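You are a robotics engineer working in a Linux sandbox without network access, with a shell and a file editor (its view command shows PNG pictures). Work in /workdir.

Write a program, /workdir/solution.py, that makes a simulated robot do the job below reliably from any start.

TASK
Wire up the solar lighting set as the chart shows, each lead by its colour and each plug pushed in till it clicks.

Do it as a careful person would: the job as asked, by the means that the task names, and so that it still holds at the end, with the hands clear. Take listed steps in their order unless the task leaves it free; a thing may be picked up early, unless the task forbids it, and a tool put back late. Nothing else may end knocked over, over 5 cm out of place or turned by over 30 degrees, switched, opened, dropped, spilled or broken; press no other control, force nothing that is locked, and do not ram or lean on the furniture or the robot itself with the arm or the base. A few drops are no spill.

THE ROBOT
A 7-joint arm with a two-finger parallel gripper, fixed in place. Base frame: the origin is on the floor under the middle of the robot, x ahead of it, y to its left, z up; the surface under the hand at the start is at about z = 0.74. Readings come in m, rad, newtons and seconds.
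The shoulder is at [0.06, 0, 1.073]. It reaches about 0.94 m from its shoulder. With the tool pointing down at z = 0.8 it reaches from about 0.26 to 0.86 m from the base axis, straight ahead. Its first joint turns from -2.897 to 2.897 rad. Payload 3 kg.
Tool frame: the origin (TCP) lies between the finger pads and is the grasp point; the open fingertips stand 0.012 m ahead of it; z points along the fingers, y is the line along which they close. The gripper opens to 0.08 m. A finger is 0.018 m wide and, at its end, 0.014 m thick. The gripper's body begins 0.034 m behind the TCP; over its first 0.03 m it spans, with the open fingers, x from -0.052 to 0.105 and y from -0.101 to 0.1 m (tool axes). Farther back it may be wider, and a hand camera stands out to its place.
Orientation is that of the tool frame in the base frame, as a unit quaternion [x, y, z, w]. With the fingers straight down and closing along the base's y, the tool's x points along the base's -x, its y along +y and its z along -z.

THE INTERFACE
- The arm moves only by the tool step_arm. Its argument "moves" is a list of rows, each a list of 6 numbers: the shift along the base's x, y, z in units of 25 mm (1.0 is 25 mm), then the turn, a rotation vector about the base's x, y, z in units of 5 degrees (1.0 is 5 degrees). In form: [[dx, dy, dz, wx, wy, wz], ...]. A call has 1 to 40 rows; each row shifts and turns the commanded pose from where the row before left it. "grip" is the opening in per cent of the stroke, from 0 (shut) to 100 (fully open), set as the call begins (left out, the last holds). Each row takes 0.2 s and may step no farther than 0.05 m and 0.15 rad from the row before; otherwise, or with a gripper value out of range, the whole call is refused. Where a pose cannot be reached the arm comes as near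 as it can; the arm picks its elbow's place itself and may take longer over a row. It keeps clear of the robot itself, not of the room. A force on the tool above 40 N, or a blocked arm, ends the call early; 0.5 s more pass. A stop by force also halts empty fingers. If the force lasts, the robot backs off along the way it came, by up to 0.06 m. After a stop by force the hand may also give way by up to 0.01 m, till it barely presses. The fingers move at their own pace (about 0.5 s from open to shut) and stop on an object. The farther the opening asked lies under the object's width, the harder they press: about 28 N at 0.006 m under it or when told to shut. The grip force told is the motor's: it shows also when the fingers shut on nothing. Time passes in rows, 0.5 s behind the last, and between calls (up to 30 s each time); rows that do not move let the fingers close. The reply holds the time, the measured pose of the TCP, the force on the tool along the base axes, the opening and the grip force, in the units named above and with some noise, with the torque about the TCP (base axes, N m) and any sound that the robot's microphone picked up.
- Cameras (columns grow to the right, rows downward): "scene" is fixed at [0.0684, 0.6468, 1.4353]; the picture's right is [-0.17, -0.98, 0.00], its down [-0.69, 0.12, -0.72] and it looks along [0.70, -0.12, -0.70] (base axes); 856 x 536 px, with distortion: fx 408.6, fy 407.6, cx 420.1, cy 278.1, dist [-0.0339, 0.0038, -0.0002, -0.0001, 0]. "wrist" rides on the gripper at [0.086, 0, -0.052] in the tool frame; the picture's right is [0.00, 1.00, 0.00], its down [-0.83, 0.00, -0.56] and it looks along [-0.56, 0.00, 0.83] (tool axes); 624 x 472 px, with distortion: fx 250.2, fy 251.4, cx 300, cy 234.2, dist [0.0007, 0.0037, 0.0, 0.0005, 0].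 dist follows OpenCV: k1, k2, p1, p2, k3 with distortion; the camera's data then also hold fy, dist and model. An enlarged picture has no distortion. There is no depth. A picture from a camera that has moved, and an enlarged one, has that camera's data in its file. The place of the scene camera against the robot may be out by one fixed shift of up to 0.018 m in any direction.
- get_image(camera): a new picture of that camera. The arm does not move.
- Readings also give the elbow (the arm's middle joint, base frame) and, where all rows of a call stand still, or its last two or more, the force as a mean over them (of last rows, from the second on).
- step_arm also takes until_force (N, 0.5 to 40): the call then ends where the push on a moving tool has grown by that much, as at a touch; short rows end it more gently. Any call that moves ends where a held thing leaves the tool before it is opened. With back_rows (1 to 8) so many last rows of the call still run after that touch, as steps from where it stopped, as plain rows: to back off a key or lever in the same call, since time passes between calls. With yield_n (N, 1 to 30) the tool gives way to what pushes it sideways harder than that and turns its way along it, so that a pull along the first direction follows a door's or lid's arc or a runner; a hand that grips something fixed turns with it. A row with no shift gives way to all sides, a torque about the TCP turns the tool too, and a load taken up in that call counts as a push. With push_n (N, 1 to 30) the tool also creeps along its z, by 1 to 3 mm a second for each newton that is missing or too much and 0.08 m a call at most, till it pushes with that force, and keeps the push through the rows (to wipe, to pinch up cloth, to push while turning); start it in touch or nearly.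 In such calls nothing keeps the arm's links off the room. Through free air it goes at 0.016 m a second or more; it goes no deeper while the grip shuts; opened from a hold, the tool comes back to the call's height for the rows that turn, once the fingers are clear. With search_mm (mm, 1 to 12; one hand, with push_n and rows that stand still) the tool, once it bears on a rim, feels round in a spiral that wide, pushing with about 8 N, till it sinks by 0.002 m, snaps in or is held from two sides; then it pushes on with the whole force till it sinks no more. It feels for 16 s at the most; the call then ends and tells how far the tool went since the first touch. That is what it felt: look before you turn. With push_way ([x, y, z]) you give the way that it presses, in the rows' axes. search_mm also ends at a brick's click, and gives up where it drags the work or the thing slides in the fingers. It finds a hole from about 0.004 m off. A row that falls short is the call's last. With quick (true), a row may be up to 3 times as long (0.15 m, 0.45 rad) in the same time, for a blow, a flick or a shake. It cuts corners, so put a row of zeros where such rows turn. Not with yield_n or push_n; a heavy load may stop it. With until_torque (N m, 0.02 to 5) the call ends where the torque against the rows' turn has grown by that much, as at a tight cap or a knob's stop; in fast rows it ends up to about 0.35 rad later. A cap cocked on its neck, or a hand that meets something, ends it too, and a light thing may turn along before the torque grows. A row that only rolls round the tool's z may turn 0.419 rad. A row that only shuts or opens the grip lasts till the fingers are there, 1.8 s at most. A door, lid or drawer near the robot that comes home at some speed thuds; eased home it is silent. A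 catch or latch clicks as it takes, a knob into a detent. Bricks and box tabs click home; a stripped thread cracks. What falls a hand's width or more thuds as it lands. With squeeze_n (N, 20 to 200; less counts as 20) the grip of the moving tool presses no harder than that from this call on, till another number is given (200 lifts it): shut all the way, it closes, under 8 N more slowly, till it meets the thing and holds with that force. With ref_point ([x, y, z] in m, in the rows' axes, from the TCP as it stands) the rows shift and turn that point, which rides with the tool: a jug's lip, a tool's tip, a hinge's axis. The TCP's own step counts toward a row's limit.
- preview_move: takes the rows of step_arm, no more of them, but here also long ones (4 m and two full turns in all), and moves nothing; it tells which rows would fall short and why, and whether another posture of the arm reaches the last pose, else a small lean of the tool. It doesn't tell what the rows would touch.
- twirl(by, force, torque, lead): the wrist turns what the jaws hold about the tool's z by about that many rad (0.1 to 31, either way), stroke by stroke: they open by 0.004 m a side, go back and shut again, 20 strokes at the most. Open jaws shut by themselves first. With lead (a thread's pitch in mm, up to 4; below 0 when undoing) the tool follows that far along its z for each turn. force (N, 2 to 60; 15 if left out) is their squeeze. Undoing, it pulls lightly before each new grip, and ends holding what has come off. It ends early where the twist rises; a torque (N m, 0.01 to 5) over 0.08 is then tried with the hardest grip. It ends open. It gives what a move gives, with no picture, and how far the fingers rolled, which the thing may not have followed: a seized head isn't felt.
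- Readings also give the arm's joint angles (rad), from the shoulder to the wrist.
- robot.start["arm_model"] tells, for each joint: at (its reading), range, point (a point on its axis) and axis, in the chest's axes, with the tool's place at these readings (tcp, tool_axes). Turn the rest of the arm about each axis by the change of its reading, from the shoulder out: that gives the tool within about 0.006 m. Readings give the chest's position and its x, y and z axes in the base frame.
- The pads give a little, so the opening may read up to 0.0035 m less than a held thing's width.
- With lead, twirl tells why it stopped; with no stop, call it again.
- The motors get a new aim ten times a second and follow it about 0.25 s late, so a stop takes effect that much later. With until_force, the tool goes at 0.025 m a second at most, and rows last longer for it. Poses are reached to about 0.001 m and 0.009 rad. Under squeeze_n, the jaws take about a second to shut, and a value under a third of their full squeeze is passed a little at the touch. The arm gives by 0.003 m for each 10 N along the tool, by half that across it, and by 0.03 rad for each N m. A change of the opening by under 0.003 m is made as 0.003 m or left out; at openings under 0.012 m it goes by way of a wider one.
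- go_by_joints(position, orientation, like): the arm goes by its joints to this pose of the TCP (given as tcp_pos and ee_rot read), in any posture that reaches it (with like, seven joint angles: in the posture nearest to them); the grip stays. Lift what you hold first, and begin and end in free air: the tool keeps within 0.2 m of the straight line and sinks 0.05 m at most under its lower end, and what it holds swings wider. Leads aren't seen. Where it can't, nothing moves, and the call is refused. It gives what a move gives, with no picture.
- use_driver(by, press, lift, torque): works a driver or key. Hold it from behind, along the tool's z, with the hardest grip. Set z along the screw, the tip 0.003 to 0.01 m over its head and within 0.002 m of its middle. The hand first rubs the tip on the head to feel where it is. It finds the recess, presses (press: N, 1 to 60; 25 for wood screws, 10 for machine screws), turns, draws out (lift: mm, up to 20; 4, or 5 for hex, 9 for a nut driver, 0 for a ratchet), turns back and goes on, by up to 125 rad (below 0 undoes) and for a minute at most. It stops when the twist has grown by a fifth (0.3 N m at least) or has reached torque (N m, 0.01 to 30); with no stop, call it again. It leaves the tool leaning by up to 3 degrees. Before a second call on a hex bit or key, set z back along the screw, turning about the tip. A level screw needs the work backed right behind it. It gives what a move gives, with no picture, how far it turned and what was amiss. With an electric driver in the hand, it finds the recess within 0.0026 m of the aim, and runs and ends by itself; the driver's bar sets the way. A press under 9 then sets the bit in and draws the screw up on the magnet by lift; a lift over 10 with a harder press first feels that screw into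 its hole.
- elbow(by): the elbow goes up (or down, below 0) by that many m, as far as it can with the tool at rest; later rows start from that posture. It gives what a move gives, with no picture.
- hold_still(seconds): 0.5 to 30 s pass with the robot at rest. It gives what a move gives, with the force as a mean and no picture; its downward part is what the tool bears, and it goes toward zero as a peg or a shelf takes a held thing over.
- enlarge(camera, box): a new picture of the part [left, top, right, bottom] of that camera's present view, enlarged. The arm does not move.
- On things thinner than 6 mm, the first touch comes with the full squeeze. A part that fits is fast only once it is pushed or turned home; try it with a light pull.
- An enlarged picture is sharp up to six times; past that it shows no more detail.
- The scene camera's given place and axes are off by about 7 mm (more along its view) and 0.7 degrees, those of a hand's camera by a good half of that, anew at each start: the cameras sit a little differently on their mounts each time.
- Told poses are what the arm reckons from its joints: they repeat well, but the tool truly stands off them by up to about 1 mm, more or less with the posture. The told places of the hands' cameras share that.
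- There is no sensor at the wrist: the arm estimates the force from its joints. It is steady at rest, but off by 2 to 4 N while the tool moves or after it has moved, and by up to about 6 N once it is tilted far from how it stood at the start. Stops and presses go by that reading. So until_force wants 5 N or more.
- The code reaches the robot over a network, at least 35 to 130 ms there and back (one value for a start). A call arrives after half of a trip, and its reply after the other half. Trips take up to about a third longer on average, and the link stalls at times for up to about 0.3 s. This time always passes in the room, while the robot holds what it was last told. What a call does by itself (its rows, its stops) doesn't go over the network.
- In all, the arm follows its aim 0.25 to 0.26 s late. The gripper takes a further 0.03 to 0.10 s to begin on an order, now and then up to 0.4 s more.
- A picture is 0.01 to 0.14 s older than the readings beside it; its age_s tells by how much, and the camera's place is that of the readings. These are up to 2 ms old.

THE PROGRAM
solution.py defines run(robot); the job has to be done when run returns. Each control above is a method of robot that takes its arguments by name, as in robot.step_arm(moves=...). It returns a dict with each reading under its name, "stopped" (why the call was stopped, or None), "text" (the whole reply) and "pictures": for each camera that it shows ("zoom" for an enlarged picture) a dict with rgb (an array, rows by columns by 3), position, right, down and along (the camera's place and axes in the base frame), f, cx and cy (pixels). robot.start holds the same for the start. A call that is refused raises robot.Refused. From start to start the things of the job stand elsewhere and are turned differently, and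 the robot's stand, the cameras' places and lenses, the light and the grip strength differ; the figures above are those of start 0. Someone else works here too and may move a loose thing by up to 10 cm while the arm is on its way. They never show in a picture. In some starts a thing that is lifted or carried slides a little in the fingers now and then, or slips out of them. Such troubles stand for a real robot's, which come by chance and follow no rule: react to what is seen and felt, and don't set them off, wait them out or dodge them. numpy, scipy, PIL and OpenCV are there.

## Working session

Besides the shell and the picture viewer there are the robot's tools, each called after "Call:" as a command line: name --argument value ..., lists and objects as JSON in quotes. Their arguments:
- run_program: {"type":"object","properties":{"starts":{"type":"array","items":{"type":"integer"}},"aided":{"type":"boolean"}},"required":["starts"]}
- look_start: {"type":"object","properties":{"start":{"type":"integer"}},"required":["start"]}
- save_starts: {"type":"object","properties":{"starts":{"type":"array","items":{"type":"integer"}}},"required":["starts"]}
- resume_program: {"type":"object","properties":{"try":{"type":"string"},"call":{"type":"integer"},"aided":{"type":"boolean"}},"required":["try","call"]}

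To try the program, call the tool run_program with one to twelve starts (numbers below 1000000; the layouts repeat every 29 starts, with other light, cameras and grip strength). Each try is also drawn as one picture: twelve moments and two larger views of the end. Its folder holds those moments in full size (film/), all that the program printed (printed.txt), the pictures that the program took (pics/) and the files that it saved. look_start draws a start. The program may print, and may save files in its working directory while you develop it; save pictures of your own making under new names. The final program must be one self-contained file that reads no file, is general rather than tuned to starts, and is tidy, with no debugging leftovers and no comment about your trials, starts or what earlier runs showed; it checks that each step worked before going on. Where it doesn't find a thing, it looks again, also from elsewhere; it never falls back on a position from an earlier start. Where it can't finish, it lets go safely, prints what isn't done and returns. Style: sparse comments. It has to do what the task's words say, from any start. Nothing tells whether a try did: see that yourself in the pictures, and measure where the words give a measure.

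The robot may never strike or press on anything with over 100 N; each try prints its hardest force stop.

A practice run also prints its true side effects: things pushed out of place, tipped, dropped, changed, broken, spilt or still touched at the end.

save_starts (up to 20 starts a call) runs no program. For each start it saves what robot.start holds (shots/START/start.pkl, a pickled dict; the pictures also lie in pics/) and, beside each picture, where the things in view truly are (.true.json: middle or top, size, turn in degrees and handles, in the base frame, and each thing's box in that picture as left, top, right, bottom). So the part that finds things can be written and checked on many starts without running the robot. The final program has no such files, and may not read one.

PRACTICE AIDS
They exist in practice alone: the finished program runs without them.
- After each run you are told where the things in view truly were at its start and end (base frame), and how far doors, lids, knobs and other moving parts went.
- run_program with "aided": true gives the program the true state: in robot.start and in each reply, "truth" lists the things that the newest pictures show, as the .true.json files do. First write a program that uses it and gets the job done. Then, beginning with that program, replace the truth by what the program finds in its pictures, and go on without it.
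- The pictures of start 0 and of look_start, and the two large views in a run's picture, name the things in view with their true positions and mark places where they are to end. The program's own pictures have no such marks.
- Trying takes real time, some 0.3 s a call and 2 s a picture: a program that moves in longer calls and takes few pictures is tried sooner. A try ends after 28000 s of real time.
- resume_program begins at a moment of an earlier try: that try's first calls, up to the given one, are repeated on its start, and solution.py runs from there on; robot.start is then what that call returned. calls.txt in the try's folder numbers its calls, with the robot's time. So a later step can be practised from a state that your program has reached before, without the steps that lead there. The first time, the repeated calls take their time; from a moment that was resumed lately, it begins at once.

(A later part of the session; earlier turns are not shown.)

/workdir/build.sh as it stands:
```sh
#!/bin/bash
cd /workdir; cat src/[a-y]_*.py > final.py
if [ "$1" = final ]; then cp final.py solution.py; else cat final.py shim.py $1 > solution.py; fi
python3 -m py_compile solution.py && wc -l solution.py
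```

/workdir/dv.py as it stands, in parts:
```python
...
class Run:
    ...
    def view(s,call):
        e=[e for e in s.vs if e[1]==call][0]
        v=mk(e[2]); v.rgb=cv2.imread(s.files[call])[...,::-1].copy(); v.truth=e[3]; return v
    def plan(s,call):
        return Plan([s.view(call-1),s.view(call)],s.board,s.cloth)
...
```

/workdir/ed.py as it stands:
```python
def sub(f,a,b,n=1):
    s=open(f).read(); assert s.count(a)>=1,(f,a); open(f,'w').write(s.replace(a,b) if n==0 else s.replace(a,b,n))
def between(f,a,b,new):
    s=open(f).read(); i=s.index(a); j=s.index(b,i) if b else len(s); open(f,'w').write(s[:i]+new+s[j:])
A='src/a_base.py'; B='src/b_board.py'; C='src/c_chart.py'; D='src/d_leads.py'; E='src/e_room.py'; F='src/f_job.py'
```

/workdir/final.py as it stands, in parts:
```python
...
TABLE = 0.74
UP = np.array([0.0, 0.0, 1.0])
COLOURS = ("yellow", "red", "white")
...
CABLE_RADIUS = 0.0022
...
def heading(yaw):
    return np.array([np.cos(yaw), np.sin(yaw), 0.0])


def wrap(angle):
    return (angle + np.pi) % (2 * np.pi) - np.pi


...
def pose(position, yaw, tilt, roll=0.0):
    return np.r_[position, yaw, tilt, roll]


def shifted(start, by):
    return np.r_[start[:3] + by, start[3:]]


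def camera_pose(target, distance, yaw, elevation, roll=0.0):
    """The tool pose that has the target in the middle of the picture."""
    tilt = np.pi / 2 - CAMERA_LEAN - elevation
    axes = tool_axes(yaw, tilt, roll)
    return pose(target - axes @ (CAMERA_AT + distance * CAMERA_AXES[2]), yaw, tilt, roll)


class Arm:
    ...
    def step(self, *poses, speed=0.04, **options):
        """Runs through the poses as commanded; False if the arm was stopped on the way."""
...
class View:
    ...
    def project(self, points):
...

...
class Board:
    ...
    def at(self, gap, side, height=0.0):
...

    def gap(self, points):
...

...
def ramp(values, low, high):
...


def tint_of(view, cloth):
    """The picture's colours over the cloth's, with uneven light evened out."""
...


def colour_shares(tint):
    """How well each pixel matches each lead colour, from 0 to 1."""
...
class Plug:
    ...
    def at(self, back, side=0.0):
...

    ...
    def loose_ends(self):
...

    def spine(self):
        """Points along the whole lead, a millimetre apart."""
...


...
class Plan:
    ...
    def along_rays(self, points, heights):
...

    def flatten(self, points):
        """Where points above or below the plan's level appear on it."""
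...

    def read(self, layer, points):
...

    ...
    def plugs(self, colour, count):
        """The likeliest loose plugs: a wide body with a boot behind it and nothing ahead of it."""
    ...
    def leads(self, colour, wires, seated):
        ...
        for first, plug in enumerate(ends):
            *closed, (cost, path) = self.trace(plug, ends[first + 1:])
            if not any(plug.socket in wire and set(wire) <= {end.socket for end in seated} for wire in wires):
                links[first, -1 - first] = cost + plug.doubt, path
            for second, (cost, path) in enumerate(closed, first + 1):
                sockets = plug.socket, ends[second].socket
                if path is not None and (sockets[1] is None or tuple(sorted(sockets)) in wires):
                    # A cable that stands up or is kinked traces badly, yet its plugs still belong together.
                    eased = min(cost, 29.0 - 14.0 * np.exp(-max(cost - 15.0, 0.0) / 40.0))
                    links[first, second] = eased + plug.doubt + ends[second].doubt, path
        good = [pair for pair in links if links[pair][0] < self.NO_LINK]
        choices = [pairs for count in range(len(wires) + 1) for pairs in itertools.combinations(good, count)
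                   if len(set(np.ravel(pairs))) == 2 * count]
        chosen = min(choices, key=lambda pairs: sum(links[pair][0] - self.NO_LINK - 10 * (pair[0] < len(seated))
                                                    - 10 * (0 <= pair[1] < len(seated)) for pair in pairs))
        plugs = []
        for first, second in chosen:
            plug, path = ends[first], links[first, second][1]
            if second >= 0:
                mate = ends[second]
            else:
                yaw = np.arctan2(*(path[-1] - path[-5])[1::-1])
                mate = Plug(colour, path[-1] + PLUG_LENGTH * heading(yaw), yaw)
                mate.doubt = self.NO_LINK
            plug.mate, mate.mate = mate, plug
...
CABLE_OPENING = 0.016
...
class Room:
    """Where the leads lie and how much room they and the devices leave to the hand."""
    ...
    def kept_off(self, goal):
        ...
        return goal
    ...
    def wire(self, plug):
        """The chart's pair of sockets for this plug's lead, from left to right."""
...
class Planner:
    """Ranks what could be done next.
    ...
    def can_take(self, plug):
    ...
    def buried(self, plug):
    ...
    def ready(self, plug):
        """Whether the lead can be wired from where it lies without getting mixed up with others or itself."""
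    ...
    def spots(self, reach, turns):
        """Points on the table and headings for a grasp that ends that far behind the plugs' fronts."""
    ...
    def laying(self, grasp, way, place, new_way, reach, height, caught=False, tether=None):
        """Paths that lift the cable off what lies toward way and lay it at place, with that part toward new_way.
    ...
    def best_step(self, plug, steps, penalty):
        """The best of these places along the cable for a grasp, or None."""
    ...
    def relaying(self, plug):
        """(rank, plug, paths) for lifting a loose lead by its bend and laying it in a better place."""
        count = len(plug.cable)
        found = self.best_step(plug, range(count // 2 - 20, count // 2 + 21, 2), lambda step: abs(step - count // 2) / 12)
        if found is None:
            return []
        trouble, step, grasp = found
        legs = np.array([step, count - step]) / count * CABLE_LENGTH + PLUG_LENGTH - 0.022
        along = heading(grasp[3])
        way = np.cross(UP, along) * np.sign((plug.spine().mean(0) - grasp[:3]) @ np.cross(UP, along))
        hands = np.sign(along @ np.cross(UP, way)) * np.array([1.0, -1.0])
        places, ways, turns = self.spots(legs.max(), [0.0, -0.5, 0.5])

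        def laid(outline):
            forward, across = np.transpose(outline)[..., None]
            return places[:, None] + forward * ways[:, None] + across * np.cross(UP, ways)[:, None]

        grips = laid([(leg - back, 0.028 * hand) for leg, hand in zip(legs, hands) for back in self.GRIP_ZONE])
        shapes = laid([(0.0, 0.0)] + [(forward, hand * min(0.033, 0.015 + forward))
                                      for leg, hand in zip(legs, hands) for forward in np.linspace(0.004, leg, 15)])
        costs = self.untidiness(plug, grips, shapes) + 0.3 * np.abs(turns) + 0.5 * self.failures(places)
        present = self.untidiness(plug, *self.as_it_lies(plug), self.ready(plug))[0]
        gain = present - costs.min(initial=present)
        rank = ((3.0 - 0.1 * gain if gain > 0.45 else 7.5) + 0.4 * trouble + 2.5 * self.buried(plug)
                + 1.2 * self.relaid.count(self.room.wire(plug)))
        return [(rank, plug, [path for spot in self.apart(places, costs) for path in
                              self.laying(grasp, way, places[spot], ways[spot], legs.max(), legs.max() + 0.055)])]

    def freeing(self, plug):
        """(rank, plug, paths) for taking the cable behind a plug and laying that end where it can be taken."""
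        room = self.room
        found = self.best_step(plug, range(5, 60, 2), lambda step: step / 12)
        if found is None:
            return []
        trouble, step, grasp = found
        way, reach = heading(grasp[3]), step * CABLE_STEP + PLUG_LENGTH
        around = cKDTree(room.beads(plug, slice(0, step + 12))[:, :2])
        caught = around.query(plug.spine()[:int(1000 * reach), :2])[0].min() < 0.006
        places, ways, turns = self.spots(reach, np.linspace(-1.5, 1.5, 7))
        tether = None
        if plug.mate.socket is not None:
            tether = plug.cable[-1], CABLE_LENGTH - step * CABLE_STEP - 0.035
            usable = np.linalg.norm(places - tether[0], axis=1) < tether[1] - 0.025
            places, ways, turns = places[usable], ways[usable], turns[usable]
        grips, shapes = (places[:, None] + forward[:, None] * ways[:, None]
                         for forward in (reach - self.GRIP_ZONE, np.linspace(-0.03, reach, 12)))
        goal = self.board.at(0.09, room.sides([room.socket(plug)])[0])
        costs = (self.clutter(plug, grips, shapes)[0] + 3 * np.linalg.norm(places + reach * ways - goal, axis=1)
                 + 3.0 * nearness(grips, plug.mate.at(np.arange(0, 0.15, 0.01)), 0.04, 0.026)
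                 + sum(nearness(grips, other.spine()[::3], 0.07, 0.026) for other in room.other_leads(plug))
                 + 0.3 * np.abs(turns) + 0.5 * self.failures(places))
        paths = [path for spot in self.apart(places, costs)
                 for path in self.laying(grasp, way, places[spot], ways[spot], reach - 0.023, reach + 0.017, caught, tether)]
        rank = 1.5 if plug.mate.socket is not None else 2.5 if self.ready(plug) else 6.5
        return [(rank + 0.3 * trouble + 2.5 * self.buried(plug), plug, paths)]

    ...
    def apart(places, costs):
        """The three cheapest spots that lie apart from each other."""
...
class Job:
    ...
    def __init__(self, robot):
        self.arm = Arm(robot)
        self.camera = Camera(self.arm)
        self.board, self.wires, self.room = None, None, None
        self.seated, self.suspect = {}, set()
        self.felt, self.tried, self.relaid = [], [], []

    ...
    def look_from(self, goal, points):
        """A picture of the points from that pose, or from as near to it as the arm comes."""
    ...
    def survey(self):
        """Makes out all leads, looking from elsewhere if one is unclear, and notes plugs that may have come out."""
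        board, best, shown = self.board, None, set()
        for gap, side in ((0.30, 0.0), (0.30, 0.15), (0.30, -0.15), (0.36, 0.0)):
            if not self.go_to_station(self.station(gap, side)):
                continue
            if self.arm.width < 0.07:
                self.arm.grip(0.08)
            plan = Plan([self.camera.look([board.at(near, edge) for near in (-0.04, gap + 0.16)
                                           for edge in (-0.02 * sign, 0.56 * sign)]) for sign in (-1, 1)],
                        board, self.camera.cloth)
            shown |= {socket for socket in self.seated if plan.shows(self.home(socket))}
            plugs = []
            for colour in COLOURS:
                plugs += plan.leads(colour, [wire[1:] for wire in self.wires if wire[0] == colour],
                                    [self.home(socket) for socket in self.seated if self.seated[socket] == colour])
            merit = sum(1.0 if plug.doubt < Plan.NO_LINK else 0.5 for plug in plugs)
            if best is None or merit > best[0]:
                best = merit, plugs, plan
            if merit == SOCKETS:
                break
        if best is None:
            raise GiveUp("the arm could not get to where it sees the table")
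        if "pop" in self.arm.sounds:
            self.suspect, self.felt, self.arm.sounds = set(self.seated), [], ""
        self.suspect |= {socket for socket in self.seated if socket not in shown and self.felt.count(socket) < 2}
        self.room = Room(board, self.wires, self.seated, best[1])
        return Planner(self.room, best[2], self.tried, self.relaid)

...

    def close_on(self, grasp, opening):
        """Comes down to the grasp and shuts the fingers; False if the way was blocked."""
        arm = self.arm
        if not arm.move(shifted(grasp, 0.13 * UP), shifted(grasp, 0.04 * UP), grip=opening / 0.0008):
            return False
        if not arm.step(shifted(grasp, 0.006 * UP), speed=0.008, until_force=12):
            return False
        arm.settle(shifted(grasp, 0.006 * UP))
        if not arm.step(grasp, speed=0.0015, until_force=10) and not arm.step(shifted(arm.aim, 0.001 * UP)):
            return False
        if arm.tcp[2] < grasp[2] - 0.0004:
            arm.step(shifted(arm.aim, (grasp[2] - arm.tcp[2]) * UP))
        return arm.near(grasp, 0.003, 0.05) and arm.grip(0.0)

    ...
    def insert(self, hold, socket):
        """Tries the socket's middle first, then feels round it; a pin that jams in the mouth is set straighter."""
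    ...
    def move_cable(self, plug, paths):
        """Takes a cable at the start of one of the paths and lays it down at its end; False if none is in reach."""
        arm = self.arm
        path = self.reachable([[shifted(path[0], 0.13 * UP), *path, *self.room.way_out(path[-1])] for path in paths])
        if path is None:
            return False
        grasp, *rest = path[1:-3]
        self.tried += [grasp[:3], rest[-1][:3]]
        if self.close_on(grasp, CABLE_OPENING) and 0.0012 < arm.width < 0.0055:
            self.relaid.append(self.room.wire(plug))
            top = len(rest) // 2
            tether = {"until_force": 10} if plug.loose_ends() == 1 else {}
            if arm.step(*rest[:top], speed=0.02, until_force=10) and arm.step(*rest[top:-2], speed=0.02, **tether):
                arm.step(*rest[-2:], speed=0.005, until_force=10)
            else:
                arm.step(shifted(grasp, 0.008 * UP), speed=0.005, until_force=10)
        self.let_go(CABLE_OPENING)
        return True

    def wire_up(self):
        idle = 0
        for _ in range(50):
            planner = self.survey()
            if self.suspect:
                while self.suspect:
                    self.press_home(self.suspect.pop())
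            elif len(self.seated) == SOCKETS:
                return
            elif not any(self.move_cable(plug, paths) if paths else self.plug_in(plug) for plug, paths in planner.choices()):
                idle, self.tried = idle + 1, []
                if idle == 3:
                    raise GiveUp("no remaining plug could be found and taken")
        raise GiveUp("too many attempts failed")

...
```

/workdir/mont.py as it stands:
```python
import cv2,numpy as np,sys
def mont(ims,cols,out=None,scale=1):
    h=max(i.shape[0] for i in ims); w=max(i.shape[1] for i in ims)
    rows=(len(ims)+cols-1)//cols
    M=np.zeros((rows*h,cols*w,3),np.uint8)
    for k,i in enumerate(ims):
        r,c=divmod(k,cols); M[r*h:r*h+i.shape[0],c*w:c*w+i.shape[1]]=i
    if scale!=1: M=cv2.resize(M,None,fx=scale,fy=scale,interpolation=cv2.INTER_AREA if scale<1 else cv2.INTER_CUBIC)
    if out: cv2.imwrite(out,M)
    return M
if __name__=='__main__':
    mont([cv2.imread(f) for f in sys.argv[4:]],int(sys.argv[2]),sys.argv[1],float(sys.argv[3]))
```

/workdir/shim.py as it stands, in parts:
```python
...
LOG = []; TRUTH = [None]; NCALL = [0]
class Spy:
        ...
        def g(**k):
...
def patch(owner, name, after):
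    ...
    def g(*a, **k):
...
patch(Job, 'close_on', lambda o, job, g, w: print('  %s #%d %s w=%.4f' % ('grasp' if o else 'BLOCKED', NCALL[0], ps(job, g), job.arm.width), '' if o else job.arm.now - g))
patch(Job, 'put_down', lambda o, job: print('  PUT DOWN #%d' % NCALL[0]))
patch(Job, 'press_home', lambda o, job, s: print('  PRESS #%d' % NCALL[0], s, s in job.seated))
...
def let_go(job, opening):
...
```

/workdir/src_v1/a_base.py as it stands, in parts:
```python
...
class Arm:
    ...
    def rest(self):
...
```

View /workdir/tmp/b.png

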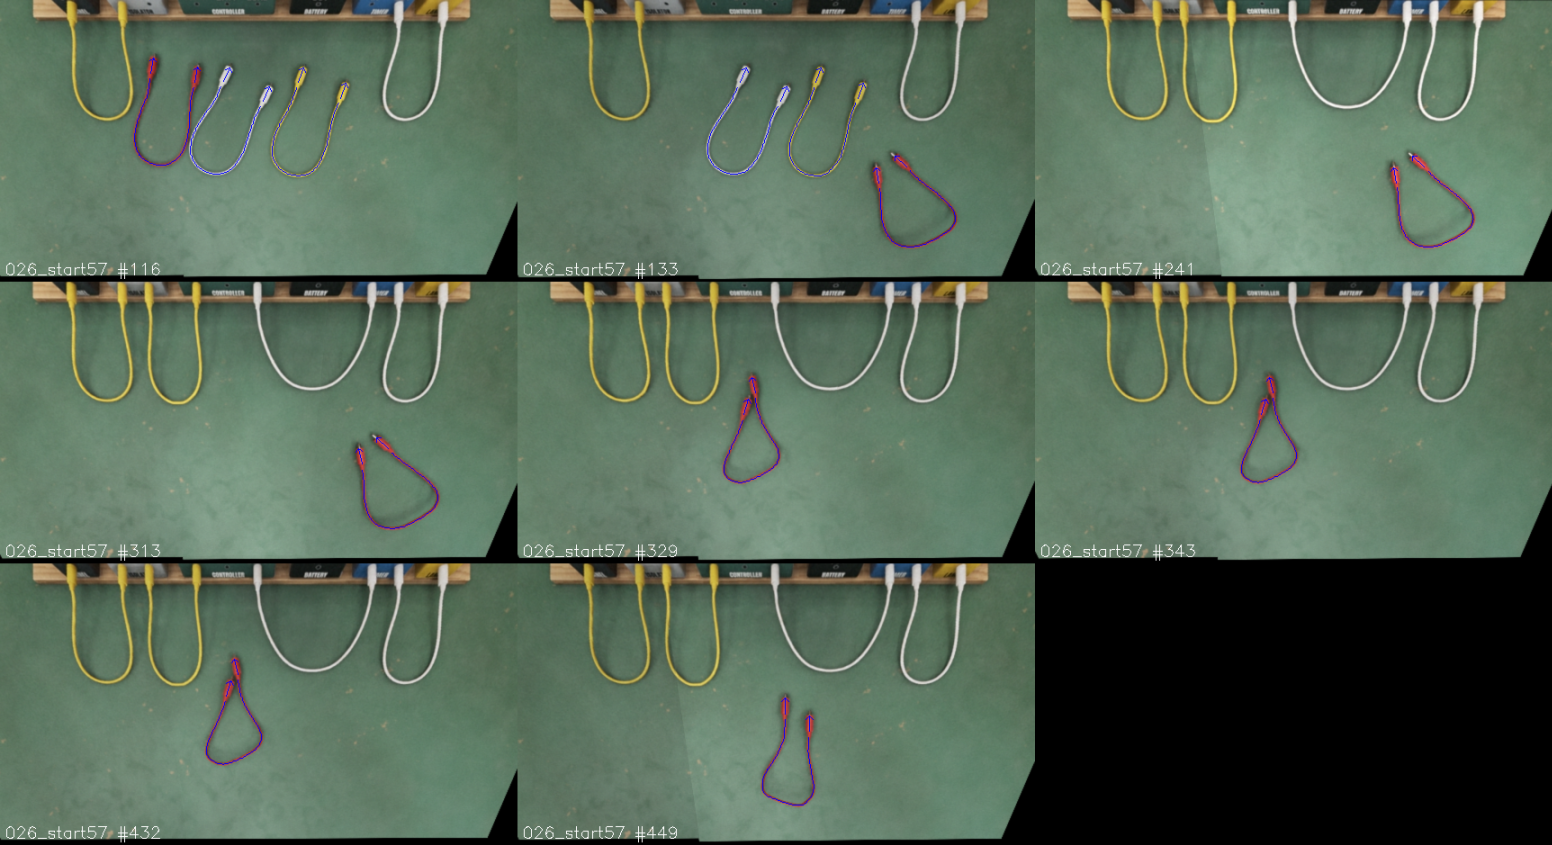

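```bash
cd /workdir && cat > t20.py <<'EOF'
import sys,re
from dv import *
rows=[]
for d in sorted(sum([glob.glob('runs/%s*'%a) for a in sys.argv[1:]],[])):
    R=Run(d[5:]); txt=open(d+'/printed.txt').read()
    tr={e[1]:(e[3]['things'] if isinstance(e[3],dict) else e[3]) for e in R.vs}
    for m in re.finditer(r'grasp #(\d+) .*? w=(0.00[1-5]\d).*\n(?:   #.*\n)*  cable #(\d+) (\w) True g(\S+) s(\S+) z\S+ y(\S+) -> g(\S+) s(\S+) z\S+ y(\S+) top (\d+)',txt):
        c0,w,c1,col,g0,s0,y0,g1,s1,y1,top=m.groups()
        if int(top)<200: continue
        nx=[e for e in R.surveys if e[1]>int(c1)][0]; pv=[e for e in R.surveys if e[1]<int(c0)][-1]
        def lead(call,g,s):
            p=R.board.at(float(g)/1e3-.08,float(s)/1e3)
            ls=[x for x in tr[call]+tr[call-1] if x['name'].endswith('lead') and x['name'][0].upper()==col]
            return min(ls,key=lambda x:np.linalg.norm(np.array(x['centre'])-p))
        cs=[e[3] for e in R.calls if int(c0)<=e[1]<=int(c1)]
        rows.append((lead(nx[1],g1,s1)['top_z'],lead(pv[1],g0,s0)['top_z'],d[5:],c1,col,'w',w,'G%.0f'%cs[0]['grasp_force'],'turn',int(y1)-int(y0),'y0',y0,'top',top,'dist %.0f'%np.hypot(int(g1)-int(g0),int(s1)-int(s0)),'T%.0f'%(cs[-1]['t']-cs[0]['t'])))
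for r in sorted(rows): print(*r)
EOF
python3 t20.py 022 026
```

```text
0.746 0.746 022_start33 156 Y w 0.0036 G25 turn 1 y0 89 top 262 dist 369 T31
0.746 0.746 022_start33 90 R w 0.0036 G25 turn 23 y0 67 top 263 dist 248 T31
0.746 0.746 022_start34 191 R w 0.0034 G23 turn -11 y0 -79 top 263 dist 137 T29
0.746 0.746 022_start35 165 Y w 0.0030 G28 turn 4 y0 86 top 263 dist 142 T29
0.746 0.746 022_start36 90 Y w 0.0030 G39 turn 15 y0 -76 top 263 dist 148 T30
0.746 0.746 022_start37 133 Y w 0.0033 G34 turn -11 y0 72 top 262 dist 377 T31
0.746 0.746 022_start42 141 Y w 0.0032 G30 turn 28 y0 62 top 263 dist 308 T32
0.746 0.746 022_start43 169 R w 0.0035 G38 turn -22 y0 -68 top 262 dist 127 T29
0.746 0.746 026_start44 154 R w 0.0031 G43 turn -20 y0 -70 top 263 dist 313 T33
0.746 0.746 026_start44 217 Y w 0.0031 G42 turn 26 y0 64 top 263 dist 109 T31
0.746 0.746 026_start45 155 R w 0.0029 G43 turn -3 y0 -87 top 263 dist 63 T31
0.746 0.746 026_start47 112 R w 0.0033 G33 turn -4 y0 -86 top 262 dist 192 T31
0.746 0.746 026_start47 174 Y w 0.0033 G35 turn -31 y0 92 top 263 dist 384 T32
0.746 0.746 026_start47 282 Y w 0.0033 G34 turn 9 y0 81 top 274 dist 84 T30
0.746 0.746 026_start48 162 Y w 0.0033 G26 turn 2 y0 88 top 262 dist 310 T33
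0.746 0.746 026_start48 95 R w 0.0036 G26 turn -28 y0 89 top 262 dist 209 T34
0.746 0.746 026_start57 146 Y w 0.0034 G27 turn -10 y0 71 top 262 dist 288 T32
0.746 0.746 026_start58 137 Y w 0.0035 G29 turn -44 y0 105 top 263 dist 323 T32
0.746 0.746 026_start58 247 Y w 0.0038 G29 turn 49 y0 41 top 268 dist 64 T32
0.746 0.746 026_start60 285 W w 0.0035 G30 turn -14 y0 -76 top 263 dist 81 T31
0.746 0.747 022_start30 149 R w 0.0035 G25 turn 22 y0 68 top 286 dist 246 T31
0.746 0.747 022_start36 163 Y w 0.0033 G39 turn 33 y0 57 top 262 dist 30 T28
0.746 0.747 022_start39 137 Y w 0.0032 G30 turn -30 y0 -60 top 263 dist 499 T32
0.746 0.747 022_start41 216 Y w 0.0034 G26 turn 26 y0 64 top 269 dist 316 T32
0.746 0.747 022_start43 89 W w 0.0030 G38 turn 6 y0 84 top 262 dist 291 T30
0.746 0.747 026_start44 93 W w 0.0031 G42 turn -6 y0 -84 top 263 dist 148 T31
0.746 0.747 026_start55 206 R w 0.0034 G27 turn 15 y0 75 top 262 dist 287 T32
0.746 0.747 026_start60 158 R w 0.0032 G30 turn -80 y0 -10 top 287 dist 340 T35
0.746 0.748 022_start34 133 Y w 0.0036 G23 turn -4 y0 -86 top 263 dist 290 T32
0.746 0.748 022_start38 44 W w 0.0034 G31 turn 28 y0 62 top 263 dist 192 T29
0.746 0.748 026_start45 138 Y w 0.0031 G43 turn -30 y0 -60 top 262 dist 393 T34
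0.746 0.748 026_start54 219 Y w 0.0036 G25 turn -44 y0 -46 top 276 dist 276 T34
0.746 0.748 026_start56 93 Y w 0.0036 G22 turn -2 y0 -88 top 263 dist 316 T33
0.746 0.749 022_start31 138 W w 0.0027 G42 turn 1 y0 89 top 268 dist 226 T30
0.746 0.749 026_start60 140 W w 0.0032 G30 turn 6 y0 84 top 272 dist 232 T34
0.746 0.749 026_start70 211 R w 0.0034 G28 turn -24 y0 -66 top 263 dist 121 T30
0.746 0.752 026_start55 140 Y w 0.0034 G27 turn 3 y0 87 top 262 dist 208 T32
0.747 0.746 026_start54 158 W w 0.0036 G25 turn -34 y0 -56 top 274 dist 186 T33
0.747 0.747 022_start35 149 W w 0.0030 G28 turn -40 y0 -50 top 292 dist 296 T34
0.749 0.746 022_start43 105 Y w 0.0032 G38 turn -8 y0 69 top 263 dist 383 T32
0.749 0.752 022_start31 369 R w 0.0031 G42 turn 50 y0 40 top 262 dist 42 T29
0.751 0.748 022_start38 60 Y w 0.0034 G31 turn -6 y0 -84 top 262 dist 548 T33
0.762 0.746 022_start35 89 R w 0.0037 G28 turn -1 y0 -89 top 262 dist 354 T31
0.765 0.748 022_start42 159 R w 0.0032 G30 turn -55 y0 -6 top 316 dist 297 T36
0.768 0.746 026_start60 175 Y w 0.0035 G30 turn 26 y0 64 top 262 dist 204 T32
0.769 0.746 022_start36 180 R w 0.0030 G39 turn -12 y0 -78 top 262 dist 356 T31
0.769 0.75 022_start30 134 Y w 0.0038 G25 turn -15 y0 -75 top 263 dist 284 T30
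0.77 0.746 022_start38 164 R w 0.0034 G31 turn -20 y0 -70 top 263 dist 146 T29
0.77 0.746 026_start52 153 Y w 0.0034 G37 turn -7 y0 -83 top 262 dist 318 T32
0.772 0.746 026_start56 281 R w 0.0036 G22 turn -3 y0 -87 top 263 dist 80 T30
0.772 0.747 026_start70 149 Y w 0.0030 G28 turn 29 y0 61 top 268 dist 323 T34
0.775 0.746 022_start38 224 Y w 0.0036 G32 turn -19 y0 -71 top 263 dist 125 T29
0.775 0.771 026_start57 325 R w 0.0028 G26 turn -8 y0 -82 top 299 dist 307 T36
0.777 0.746 026_start52 93 R w 0.0032 G37 turn 30 y0 -91 top 263 dist 350 T33
0.78 0.746 022_start31 247 W w 0.0031 G42 turn -33 y0 -57 top 263 dist 87 T28
0.78 0.746 026_start57 129 R w 0.0036 G26 turn 42 y0 -103 top 263 dist 473 T34
0.78 0.748 026_start54 140 Y w 0.0036 G25 turn 4 y0 86 top 263 dist 269 T40
0.781 0.775 026_start57 445 R w 0.0034 G26 turn -71 y0 -19 top 314 dist 91 T37
0.791 0.746 022_start31 152 Y w 0.0034 G42 turn 27 y0 63 top 263 dist 213 T30
```

```bash
cd /workdir && nproc && cat > t21.py <<'EOF'
import sys
from dv import *
from multiprocessing import Pool
def job(d):
    R=Run(d[5:]); b=R.board; out=[]
    for e in R.surveys[::2]:
        P=R.plan(e[1]); t=[]
        for c in (e[1]-1,e[1]):
            x=R.view(c).truth; t+=x['things'] if isinstance(x,dict) else x
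        for col in COLOURS:
            n=2*sum(w[0]==col for w in R.wires)-sum(v==col for v in e[2].values())
            for p in P.plugs(col,n+1):
                ts=[x for x in t if x['name']==col+' plug']
                dd=min([np.linalg.norm(P.flatten(np.array(x['centre']))-p.at(.0155)) for x in ts],default=1)
                out.append((dd<.012,p.doubt,d[5:],e[1],col,b.gap(p.front)))
    return out
if __name__=='__main__':
    ds=sorted(glob.glob('runs/026*')+glob.glob('runs/022_start3[178]'))
    with Pool(4) as p: o=sum(p.map(job,ds),[])
    T=np.array([x[1] for x in o if x[0]]); Fa=[x for x in o if not x[0]]
    print(len(T),np.percentile(T,[5,50,90,95,99,100])); print(len(Fa))
    for x in sorted(Fa,key=lambda x:x[1])[:14]: print('%.1f %s %d %s g%.3f'%x[1:])
EOF
time python3 t21.py
```

```text
2
598 [0.1689 0.4821 1.4335 2.1938 3.0875 4.0965]
233
5.3 022_start31 277 white g0.291
5.5 022_start31 277 white g0.221
5.5 026_start60 333 red g0.051
5.7 022_start31 277 white g0.219
6.7 026_start56 384 white g0.102
7.0 026_start56 333 white g0.102
7.4 026_start56 268 white g0.099
7.9 026_start58 293 white g0.026
7.9 026_start48 299 yellow g0.153
8.2 026_start58 212 white g0.026
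8.2 026_start55 210 white g0.026
8.3 026_start55 300 white g0.026
8.3 026_start55 258 white g0.026
8.3 026_start55 169 white g0.026
real	1m48.314s
user	3m16.890s
sys	0m12.889s
```

```bash
cd /workdir && cat > /tmp/e.py <<'EOF'
import sys; sys.path.insert(0,'/workdir')
from ed import *
between(D,'''        good = [pair for pair in links''','''        plugs = []
        for first, second in chosen''','''        gains = {pair: self.NO_LINK - cost + sum(40 * ramp(ends[end].doubt, 5.5, 3.5) for end in pair if end >= 0)
                 for pair, (cost, _) in links.items()}
        choices = [pairs for count in range(len(wires) + 1) for pairs in itertools.combinations(links, count)
                   if len(set(np.ravel(pairs))) == 2 * count]
        chosen = max(choices, key=lambda pairs: sum(gains[pair] for pair in pairs))
''')
sub(D,'''                    eased = min(cost, 29.0 - 14.0 * np.exp(-max(cost - 15.0, 0.0) / 40.0))
                    links[first, second] = eased + plug.doubt + ends[second].doubt, path
''','''                    eased = min(cost, 35.0 - 20.0 * np.exp(-max(cost - 15.0, 0.0) / 40.0))
                    links[first, second] = eased + plug.doubt + ends[second].doubt, path
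''')
open(D,'a').write('''

def fit_cable(colour, ray, yaw, views, cloth):
    """Where a cable that heads about toward yaw meets the ray of points, and its heading there; None if it doesn't."""
    steps, sides, turns, slopes = (values.ravel() for values in np.meshgrid(
        np.arange(len(ray)), np.arange(-0.005, 0.0051, 0.0007), np.linspace(-0.5, 0.5, 7), [-0.6, -0.3, 0.0, 0.3, 0.6]))
    middles = ray[steps] + np.outer(sides, heading(yaw + np.pi / 2))
    ways = np.c_[np.cos(yaw + turns), np.sin(yaw + turns), slopes]
    points = middles[:, None] + np.linspace(-0.009, 0.009, 7)[:, None] * ways[:, None]
    matches = []
    for view in views:
        share = colour_shares(tint_of(view, cloth))[colour]
        share = cv2.GaussianBlur(share, (0, 0), 0.0012 * view.focal[0] / np.linalg.norm(ray[0] - view.place))
        matches.append(ndimage.map_coordinates(share, np.moveaxis(view.project(points), -1, 0)[::-1], order=1).mean(1))
    best = (np.mean(matches, 0) - 15 * np.abs(sides) - 0.001 * steps - 0.05 * np.abs(turns)).argmax()
    return (middles[best], yaw + turns[best]) if np.min(matches, 0)[best] > 0.4 else None
''')
sub(F,'''    def close_on(self''','''    def find_cable(self, plug, grasp):
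        """The grasp set right by two close views, as a cable may stand off the table; None if it isn't there."""
        spot = plug.cable[np.linalg.norm(plug.cable[:, :2] - grasp[:2], axis=1).argmin()]
        ray = self.plan.along_rays(spot, TABLE + CABLE_RADIUS + np.arange(0.0, 0.07, 0.001))
        elevation = np.interp(np.linalg.norm(spot[:2]), [0.4, 0.65], [1.4, 1.08])
        middle, left = camera_pose(ray[15], 0.22, self.board.yaw, elevation), heading(grasp[3] + np.pi / 2)
        corners = ray[[0, -1], None] + 0.025 * np.array([heading(angle) for angle in np.arange(0, 6.2, np.pi / 4)])
        views = [self.look_from(self.room.kept_off(shifted(middle, side * left)), corners) for side in (0.07, -0.07)]
        found = fit_cable(plug.colour, ray, grasp[3], views, self.camera.cloth)
        return found and pose(np.r_[found[0][:2], max(grasp[2], found[0][2] + 0.005)], found[1], 0.0)

    def close_on(self''')
sub(F,'self.board, self.wires, self.room = None, None, None','self.board, self.wires, self.plan, self.room = None, None, None, None')
sub(F,'''        self.room = Room(board, self.wires, self.seated, best[1])
        return Planner(self.room, best[2], self.tried, self.relaid)''','''        self.plan, self.room = best[2], Room(board, self.wires, self.seated, best[1])
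        return Planner(self.room, self.plan, self.tried, self.relaid)''')
between(F,'''        grasp, *rest = path[1:-3]''','''    def wire_up''','''        planned, *rest = path[1:-3]
        self.tried += [planned[:3], rest[-1][:3]]
        grasp = self.find_cable(plug, planned)
        if grasp is None:
            return True
        top = len(rest) // 2
        lift = [np.r_[goal[:2], max(goal[2], grasp[2]), grasp[3:]] for goal in rest[:top]]
        if self.close_on(grasp, CABLE_OPENING) and 0.0012 < arm.width < 0.0055:
            self.relaid.append(self.room.wire(plug))
            tether = {"until_force": 10} if plug.loose_ends() == 1 else {}
            if arm.step(*lift, speed=0.02, until_force=10) and arm.step(*rest[top:-2], speed=0.02, **tether):
                arm.step(*rest[-2:], speed=0.005, until_force=10)
            else:
                arm.step(shifted(grasp, 0.008 * UP), speed=0.005, until_force=10)
        self.let_go(CABLE_OPENING)
        return True

''')
EOF
python3 /tmp/e.py && python3 - <<'EOF'
import sys; sys.path.insert(0,'/workdir')
from ed import *
sub('/workdir/shim.py',"patch(Job, 'put_down'","""patch(Job, 'find_cable', lambda o, job, plug, g: print('  found #%d' % NCALL[0], 'NONE' if o is None else 'ahead %.1f left %.1f up %.1f yaw %.0f' % ((o - g)[:3] @ heading(g[3]) * 1e3, (o - g)[:3] @ heading(g[3] + np.pi / 2) * 1e3, (o - g)[2] * 1e3, np.degrees(o[3] - g[3]))))
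patch(Job, 'put_down'""")
EOF
./build.sh; python3 t19.py 026_start56 268 026_start56 400 026_start56 239 026_start56 147
```

```text
1492 solution.py
```

View /workdir/tmp/a.png

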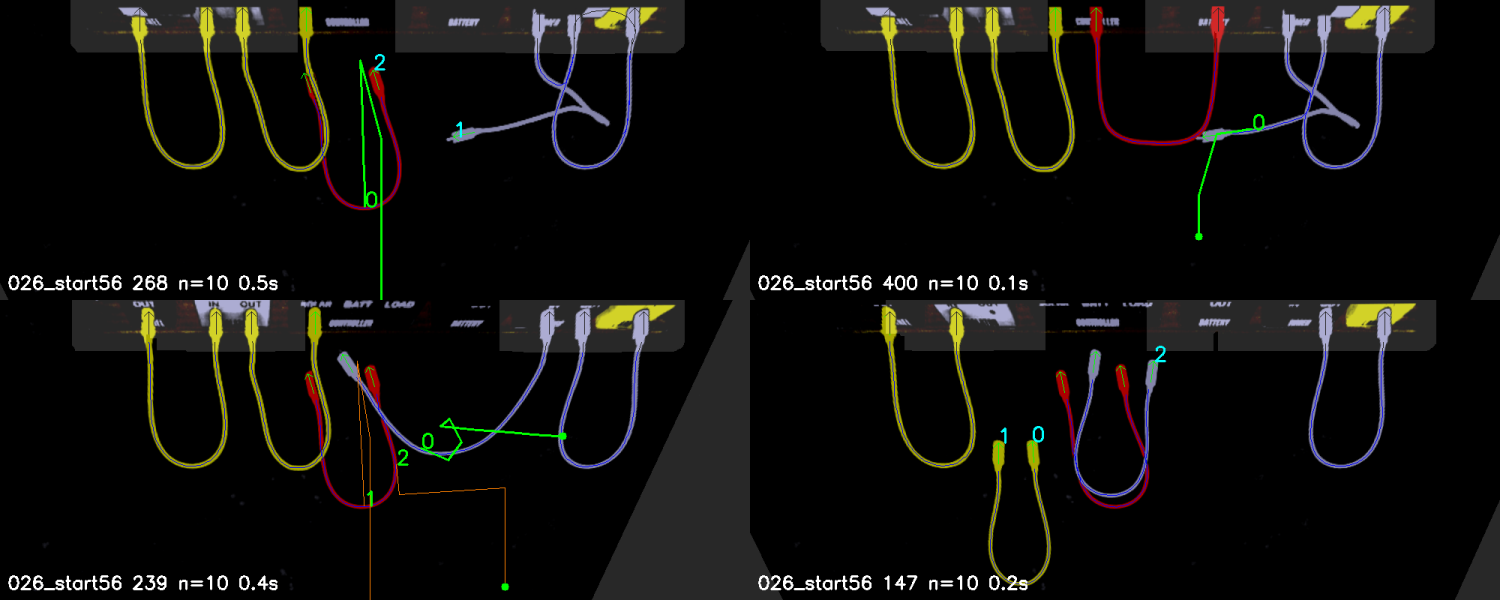

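```bash
cd /workdir && cat > /tmp/e.py <<'EOF'
import sys; sys.path.insert(0,'/workdir')
from ed import *
sub(E,'''        found = self.best_step(plug, range(count // 2 - 20, count // 2 + 21, 2), lambda step: abs(step - count // 2) / 12)''',
'''        found = self.best_step(plug, range(5, count - 5, 2), lambda step: abs(step - count // 2) / 12)''')
sub(E,'''        places, ways, turns = self.spots(legs.max(), [0.0, -0.5, 0.5])
''','''        lopsided = abs(step - count // 2) > 22
        places, ways, turns = self.spots(legs.max(), np.arange(-1.5, 1.6, 0.5) if lopsided else [0.0, -0.5, 0.5])
''')
sub(E,'''        return [(rank, plug, [path for spot in self.apart(places, costs) for path in
                              self.laying(grasp, way, places[spot], ways[spot], legs.max(), legs.max() + 0.055)])]''',
'''        return [(rank, plug, [path for spot in self.apart(places, costs) for path in
                              self.laying(grasp, way, places[spot], ways[spot], legs.max(), legs.max() + 0.055, lopsided)])]''')
sub(E,'''            usable = np.linalg.norm(places - tether[0], axis=1) < tether[1] - 0.025
''','''            # The end stays on the side to which the cable curves, or it would fold.
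            headings = np.unwrap(np.arctan2(*np.diff(plug.cable[step:], axis=0).T[1::-1]))
            hand = np.sign(headings[-1] - headings[0])
            usable = ((np.linalg.norm(places - tether[0], axis=1) < tether[1] - 0.025) & (hand * turns > -0.6)
                      & (hand * (places - tether[0]) @ self.board.left > 0.05 - 0.03 * hand * turns))
''')
sub(E,'np.linspace(-1.5, 1.5, 7)','np.arange(-1.5, 1.6, 0.5)')
sub(E,'''        return [(rank + 0.3 * trouble + 2.5 * self.buried(plug), plug, paths)]''',
'''        rank += 0.3 * trouble + 0.08 * max(0, step - 15) + 0.5 * costs.min(initial=3.0) + 2.5 * self.buried(plug)
        return [(rank, plug, paths)]''')
sub(E,'rank = 1.5 if plug.mate.socket is not None else 2.5 if self.ready(plug) else 6.5','rank = 1.2 if plug.mate.socket is not None else 2.3 if self.ready(plug) else 6.3')
EOF
python3 /tmp/e.py && ./build.sh; python3 t19.py 026_start56 400 026_start56 239 026_start56 147 026_start56 75 022_start37 270 022_start31 220 018_start53 215 022_start41 102 026_start56 167; grep -h ^survey runs/026_start56/printed.txt | cut -c1-40 | head -5
```

```text
1498 solution.py
survey #34 t=48 seated= n=10 
survey #57 t=83 seated=1 n=10 
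survey #80 t=120 seated=01 n=10 
survey #99 t=174 seated=01 n=10 
survey #122 t=208 seated=019 n=10 Traceback (most recent call last):
  File "/workdir/t19.py", line 7, in <module>
    e=[e for e in R.surveys if e[1]==call][0]; P=R.plan(call); seated=e[2]
      ~~~~~~~~~~~~~~~~~~~~~~~~~~~~~~~~~~~~^^^
IndexError: list index out of range
```

```bash
cd /workdir && python3 t19.py 026_start56 400 026_start56 239 026_start56 147 026_start56 122 022_start37 270 022_start31 220 018_start53 215 022_start41 102 026_start56 167
```

```text
(no output)
```

View /workdir/tmp/a.png

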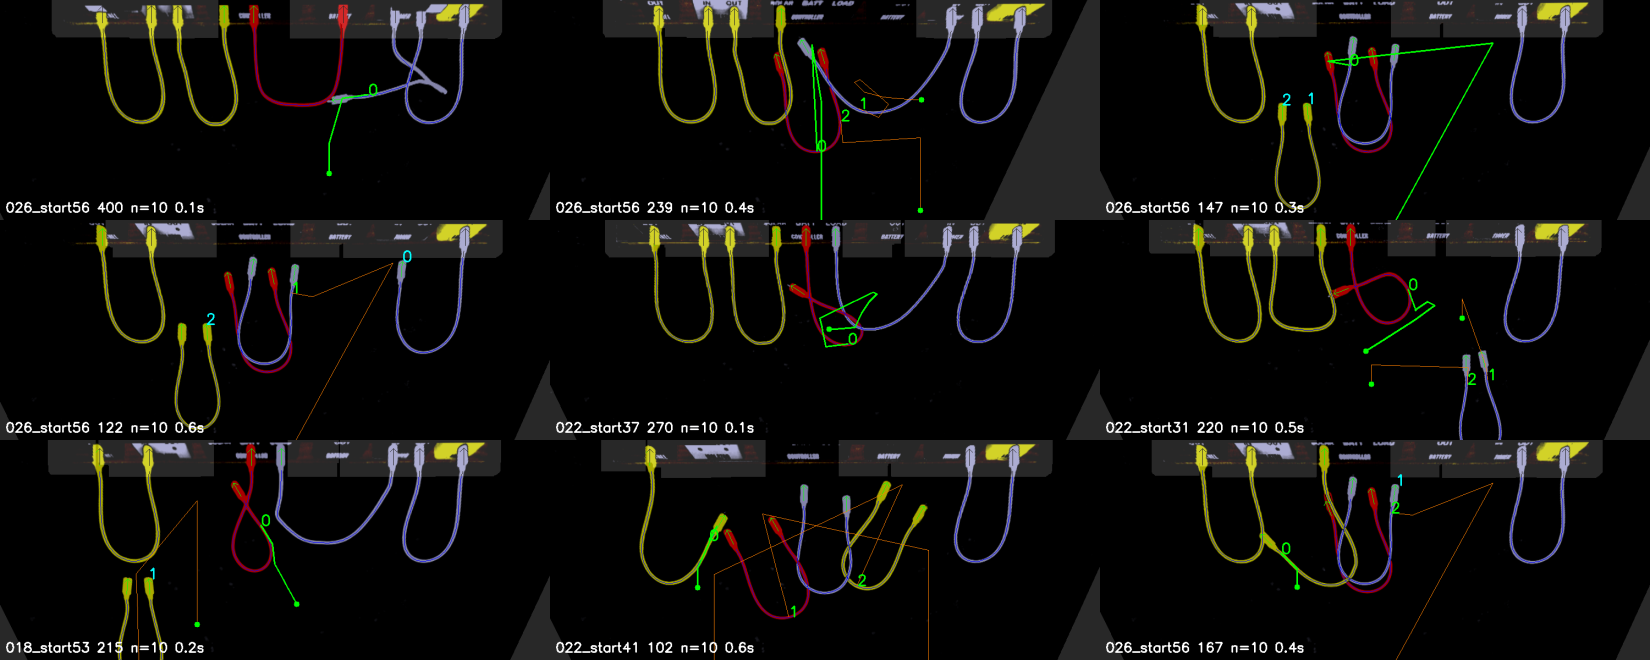

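```bash
cd /workdir && cat > x8.py <<'EOF'
def tops(job, views, lead):
    ls=[x for t in views for x in (t['things'] if isinstance(t,dict) else t) if x['name']==lead.colour+' lead']
    return min(ls,key=lambda x:np.linalg.norm(np.array(x['centre'])-lead.spine().mean(0)))['top_z']
def exp(job):
    arm=job.arm; last=None; k0=int(job.camera.cloth.sum())
    for k in range(13):
        pl=job.survey(); tv=[e[3] for e in LOG if e[0]=='view'][-2:]
        if last:
            col,where,v,before=last
            ls=[l for l in pl.open if l.colour==col]
            if ls:
                l=min(ls,key=lambda l:np.linalg.norm(l.cable-where,axis=1).min())
                print('RESULT variant',v,'before',before,'after',tops(job,tv,l),'apart %.0f'%(1e3*np.linalg.norm(l.at(.02)-l.mate.at(.02))),'yaws %.0f %.0f'%tuple(np.degrees([wrap(l.yaw-job.board.yaw),wrap(l.mate.yaw-job.board.yaw)])),'take',pl.can_take(l),pl.can_take(l.mate))
            last=None
        if k==12: break
        opts=[(pl.relaid.count(job.room.wire(l))+3*pl.buried(l)+0.1*c[0],c) for l in pl.open for c in pl.relaying(l) if c[2] and c[2][0][6][2]<TABLE+.3]
        for _,(r,plug,paths) in sorted(opts,key=lambda o:o[0]):
            v=(k+k0)%3+1; new=[]
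            for p in paths:
                p=[q.copy() for q in p]; top=len(p)//2
                way=(p[-3]-p[-1])[:3]*[1,1,0]; way/=np.linalg.norm(way)
                if v in (1,3):
                    p=p[:top]+[job.room.kept_off(shifted(q,.05*way)) for q in p[top:-1]]+[shifted(p[-1],.05*way+.003*UP),shifted(p[-1],.003*UP),p[-1]]
                    p=p[:1]+[(p[0]+p[1])/2,(p[0]+3*p[1])/4]+p[1:]
                if v in (2,3):
                    s=-0.27*np.sign(way@heading(p[-1][3]+np.pi/2))
                    for q in p[-(5 if v==3 else 3):]: q[5]=s; q[2]+=.004
                    p=p[:1]+[(3*p[0]+p[1])/4]+p[1:]+[np.r_[p[-1][:2],p[-1][2]-.003,p[-1][3],0,0]]
                new.append(p)
            before=tops(job,tv,plug); n=len(job.relaid)
            if job.move_cable(plug,new):
                if len(job.relaid)>n: last=plug.colour,job.tried[-1],v,before
                break
Job.wire_up=exp
EOF
./build.sh x8.py
```

```text
1532 solution.py
```

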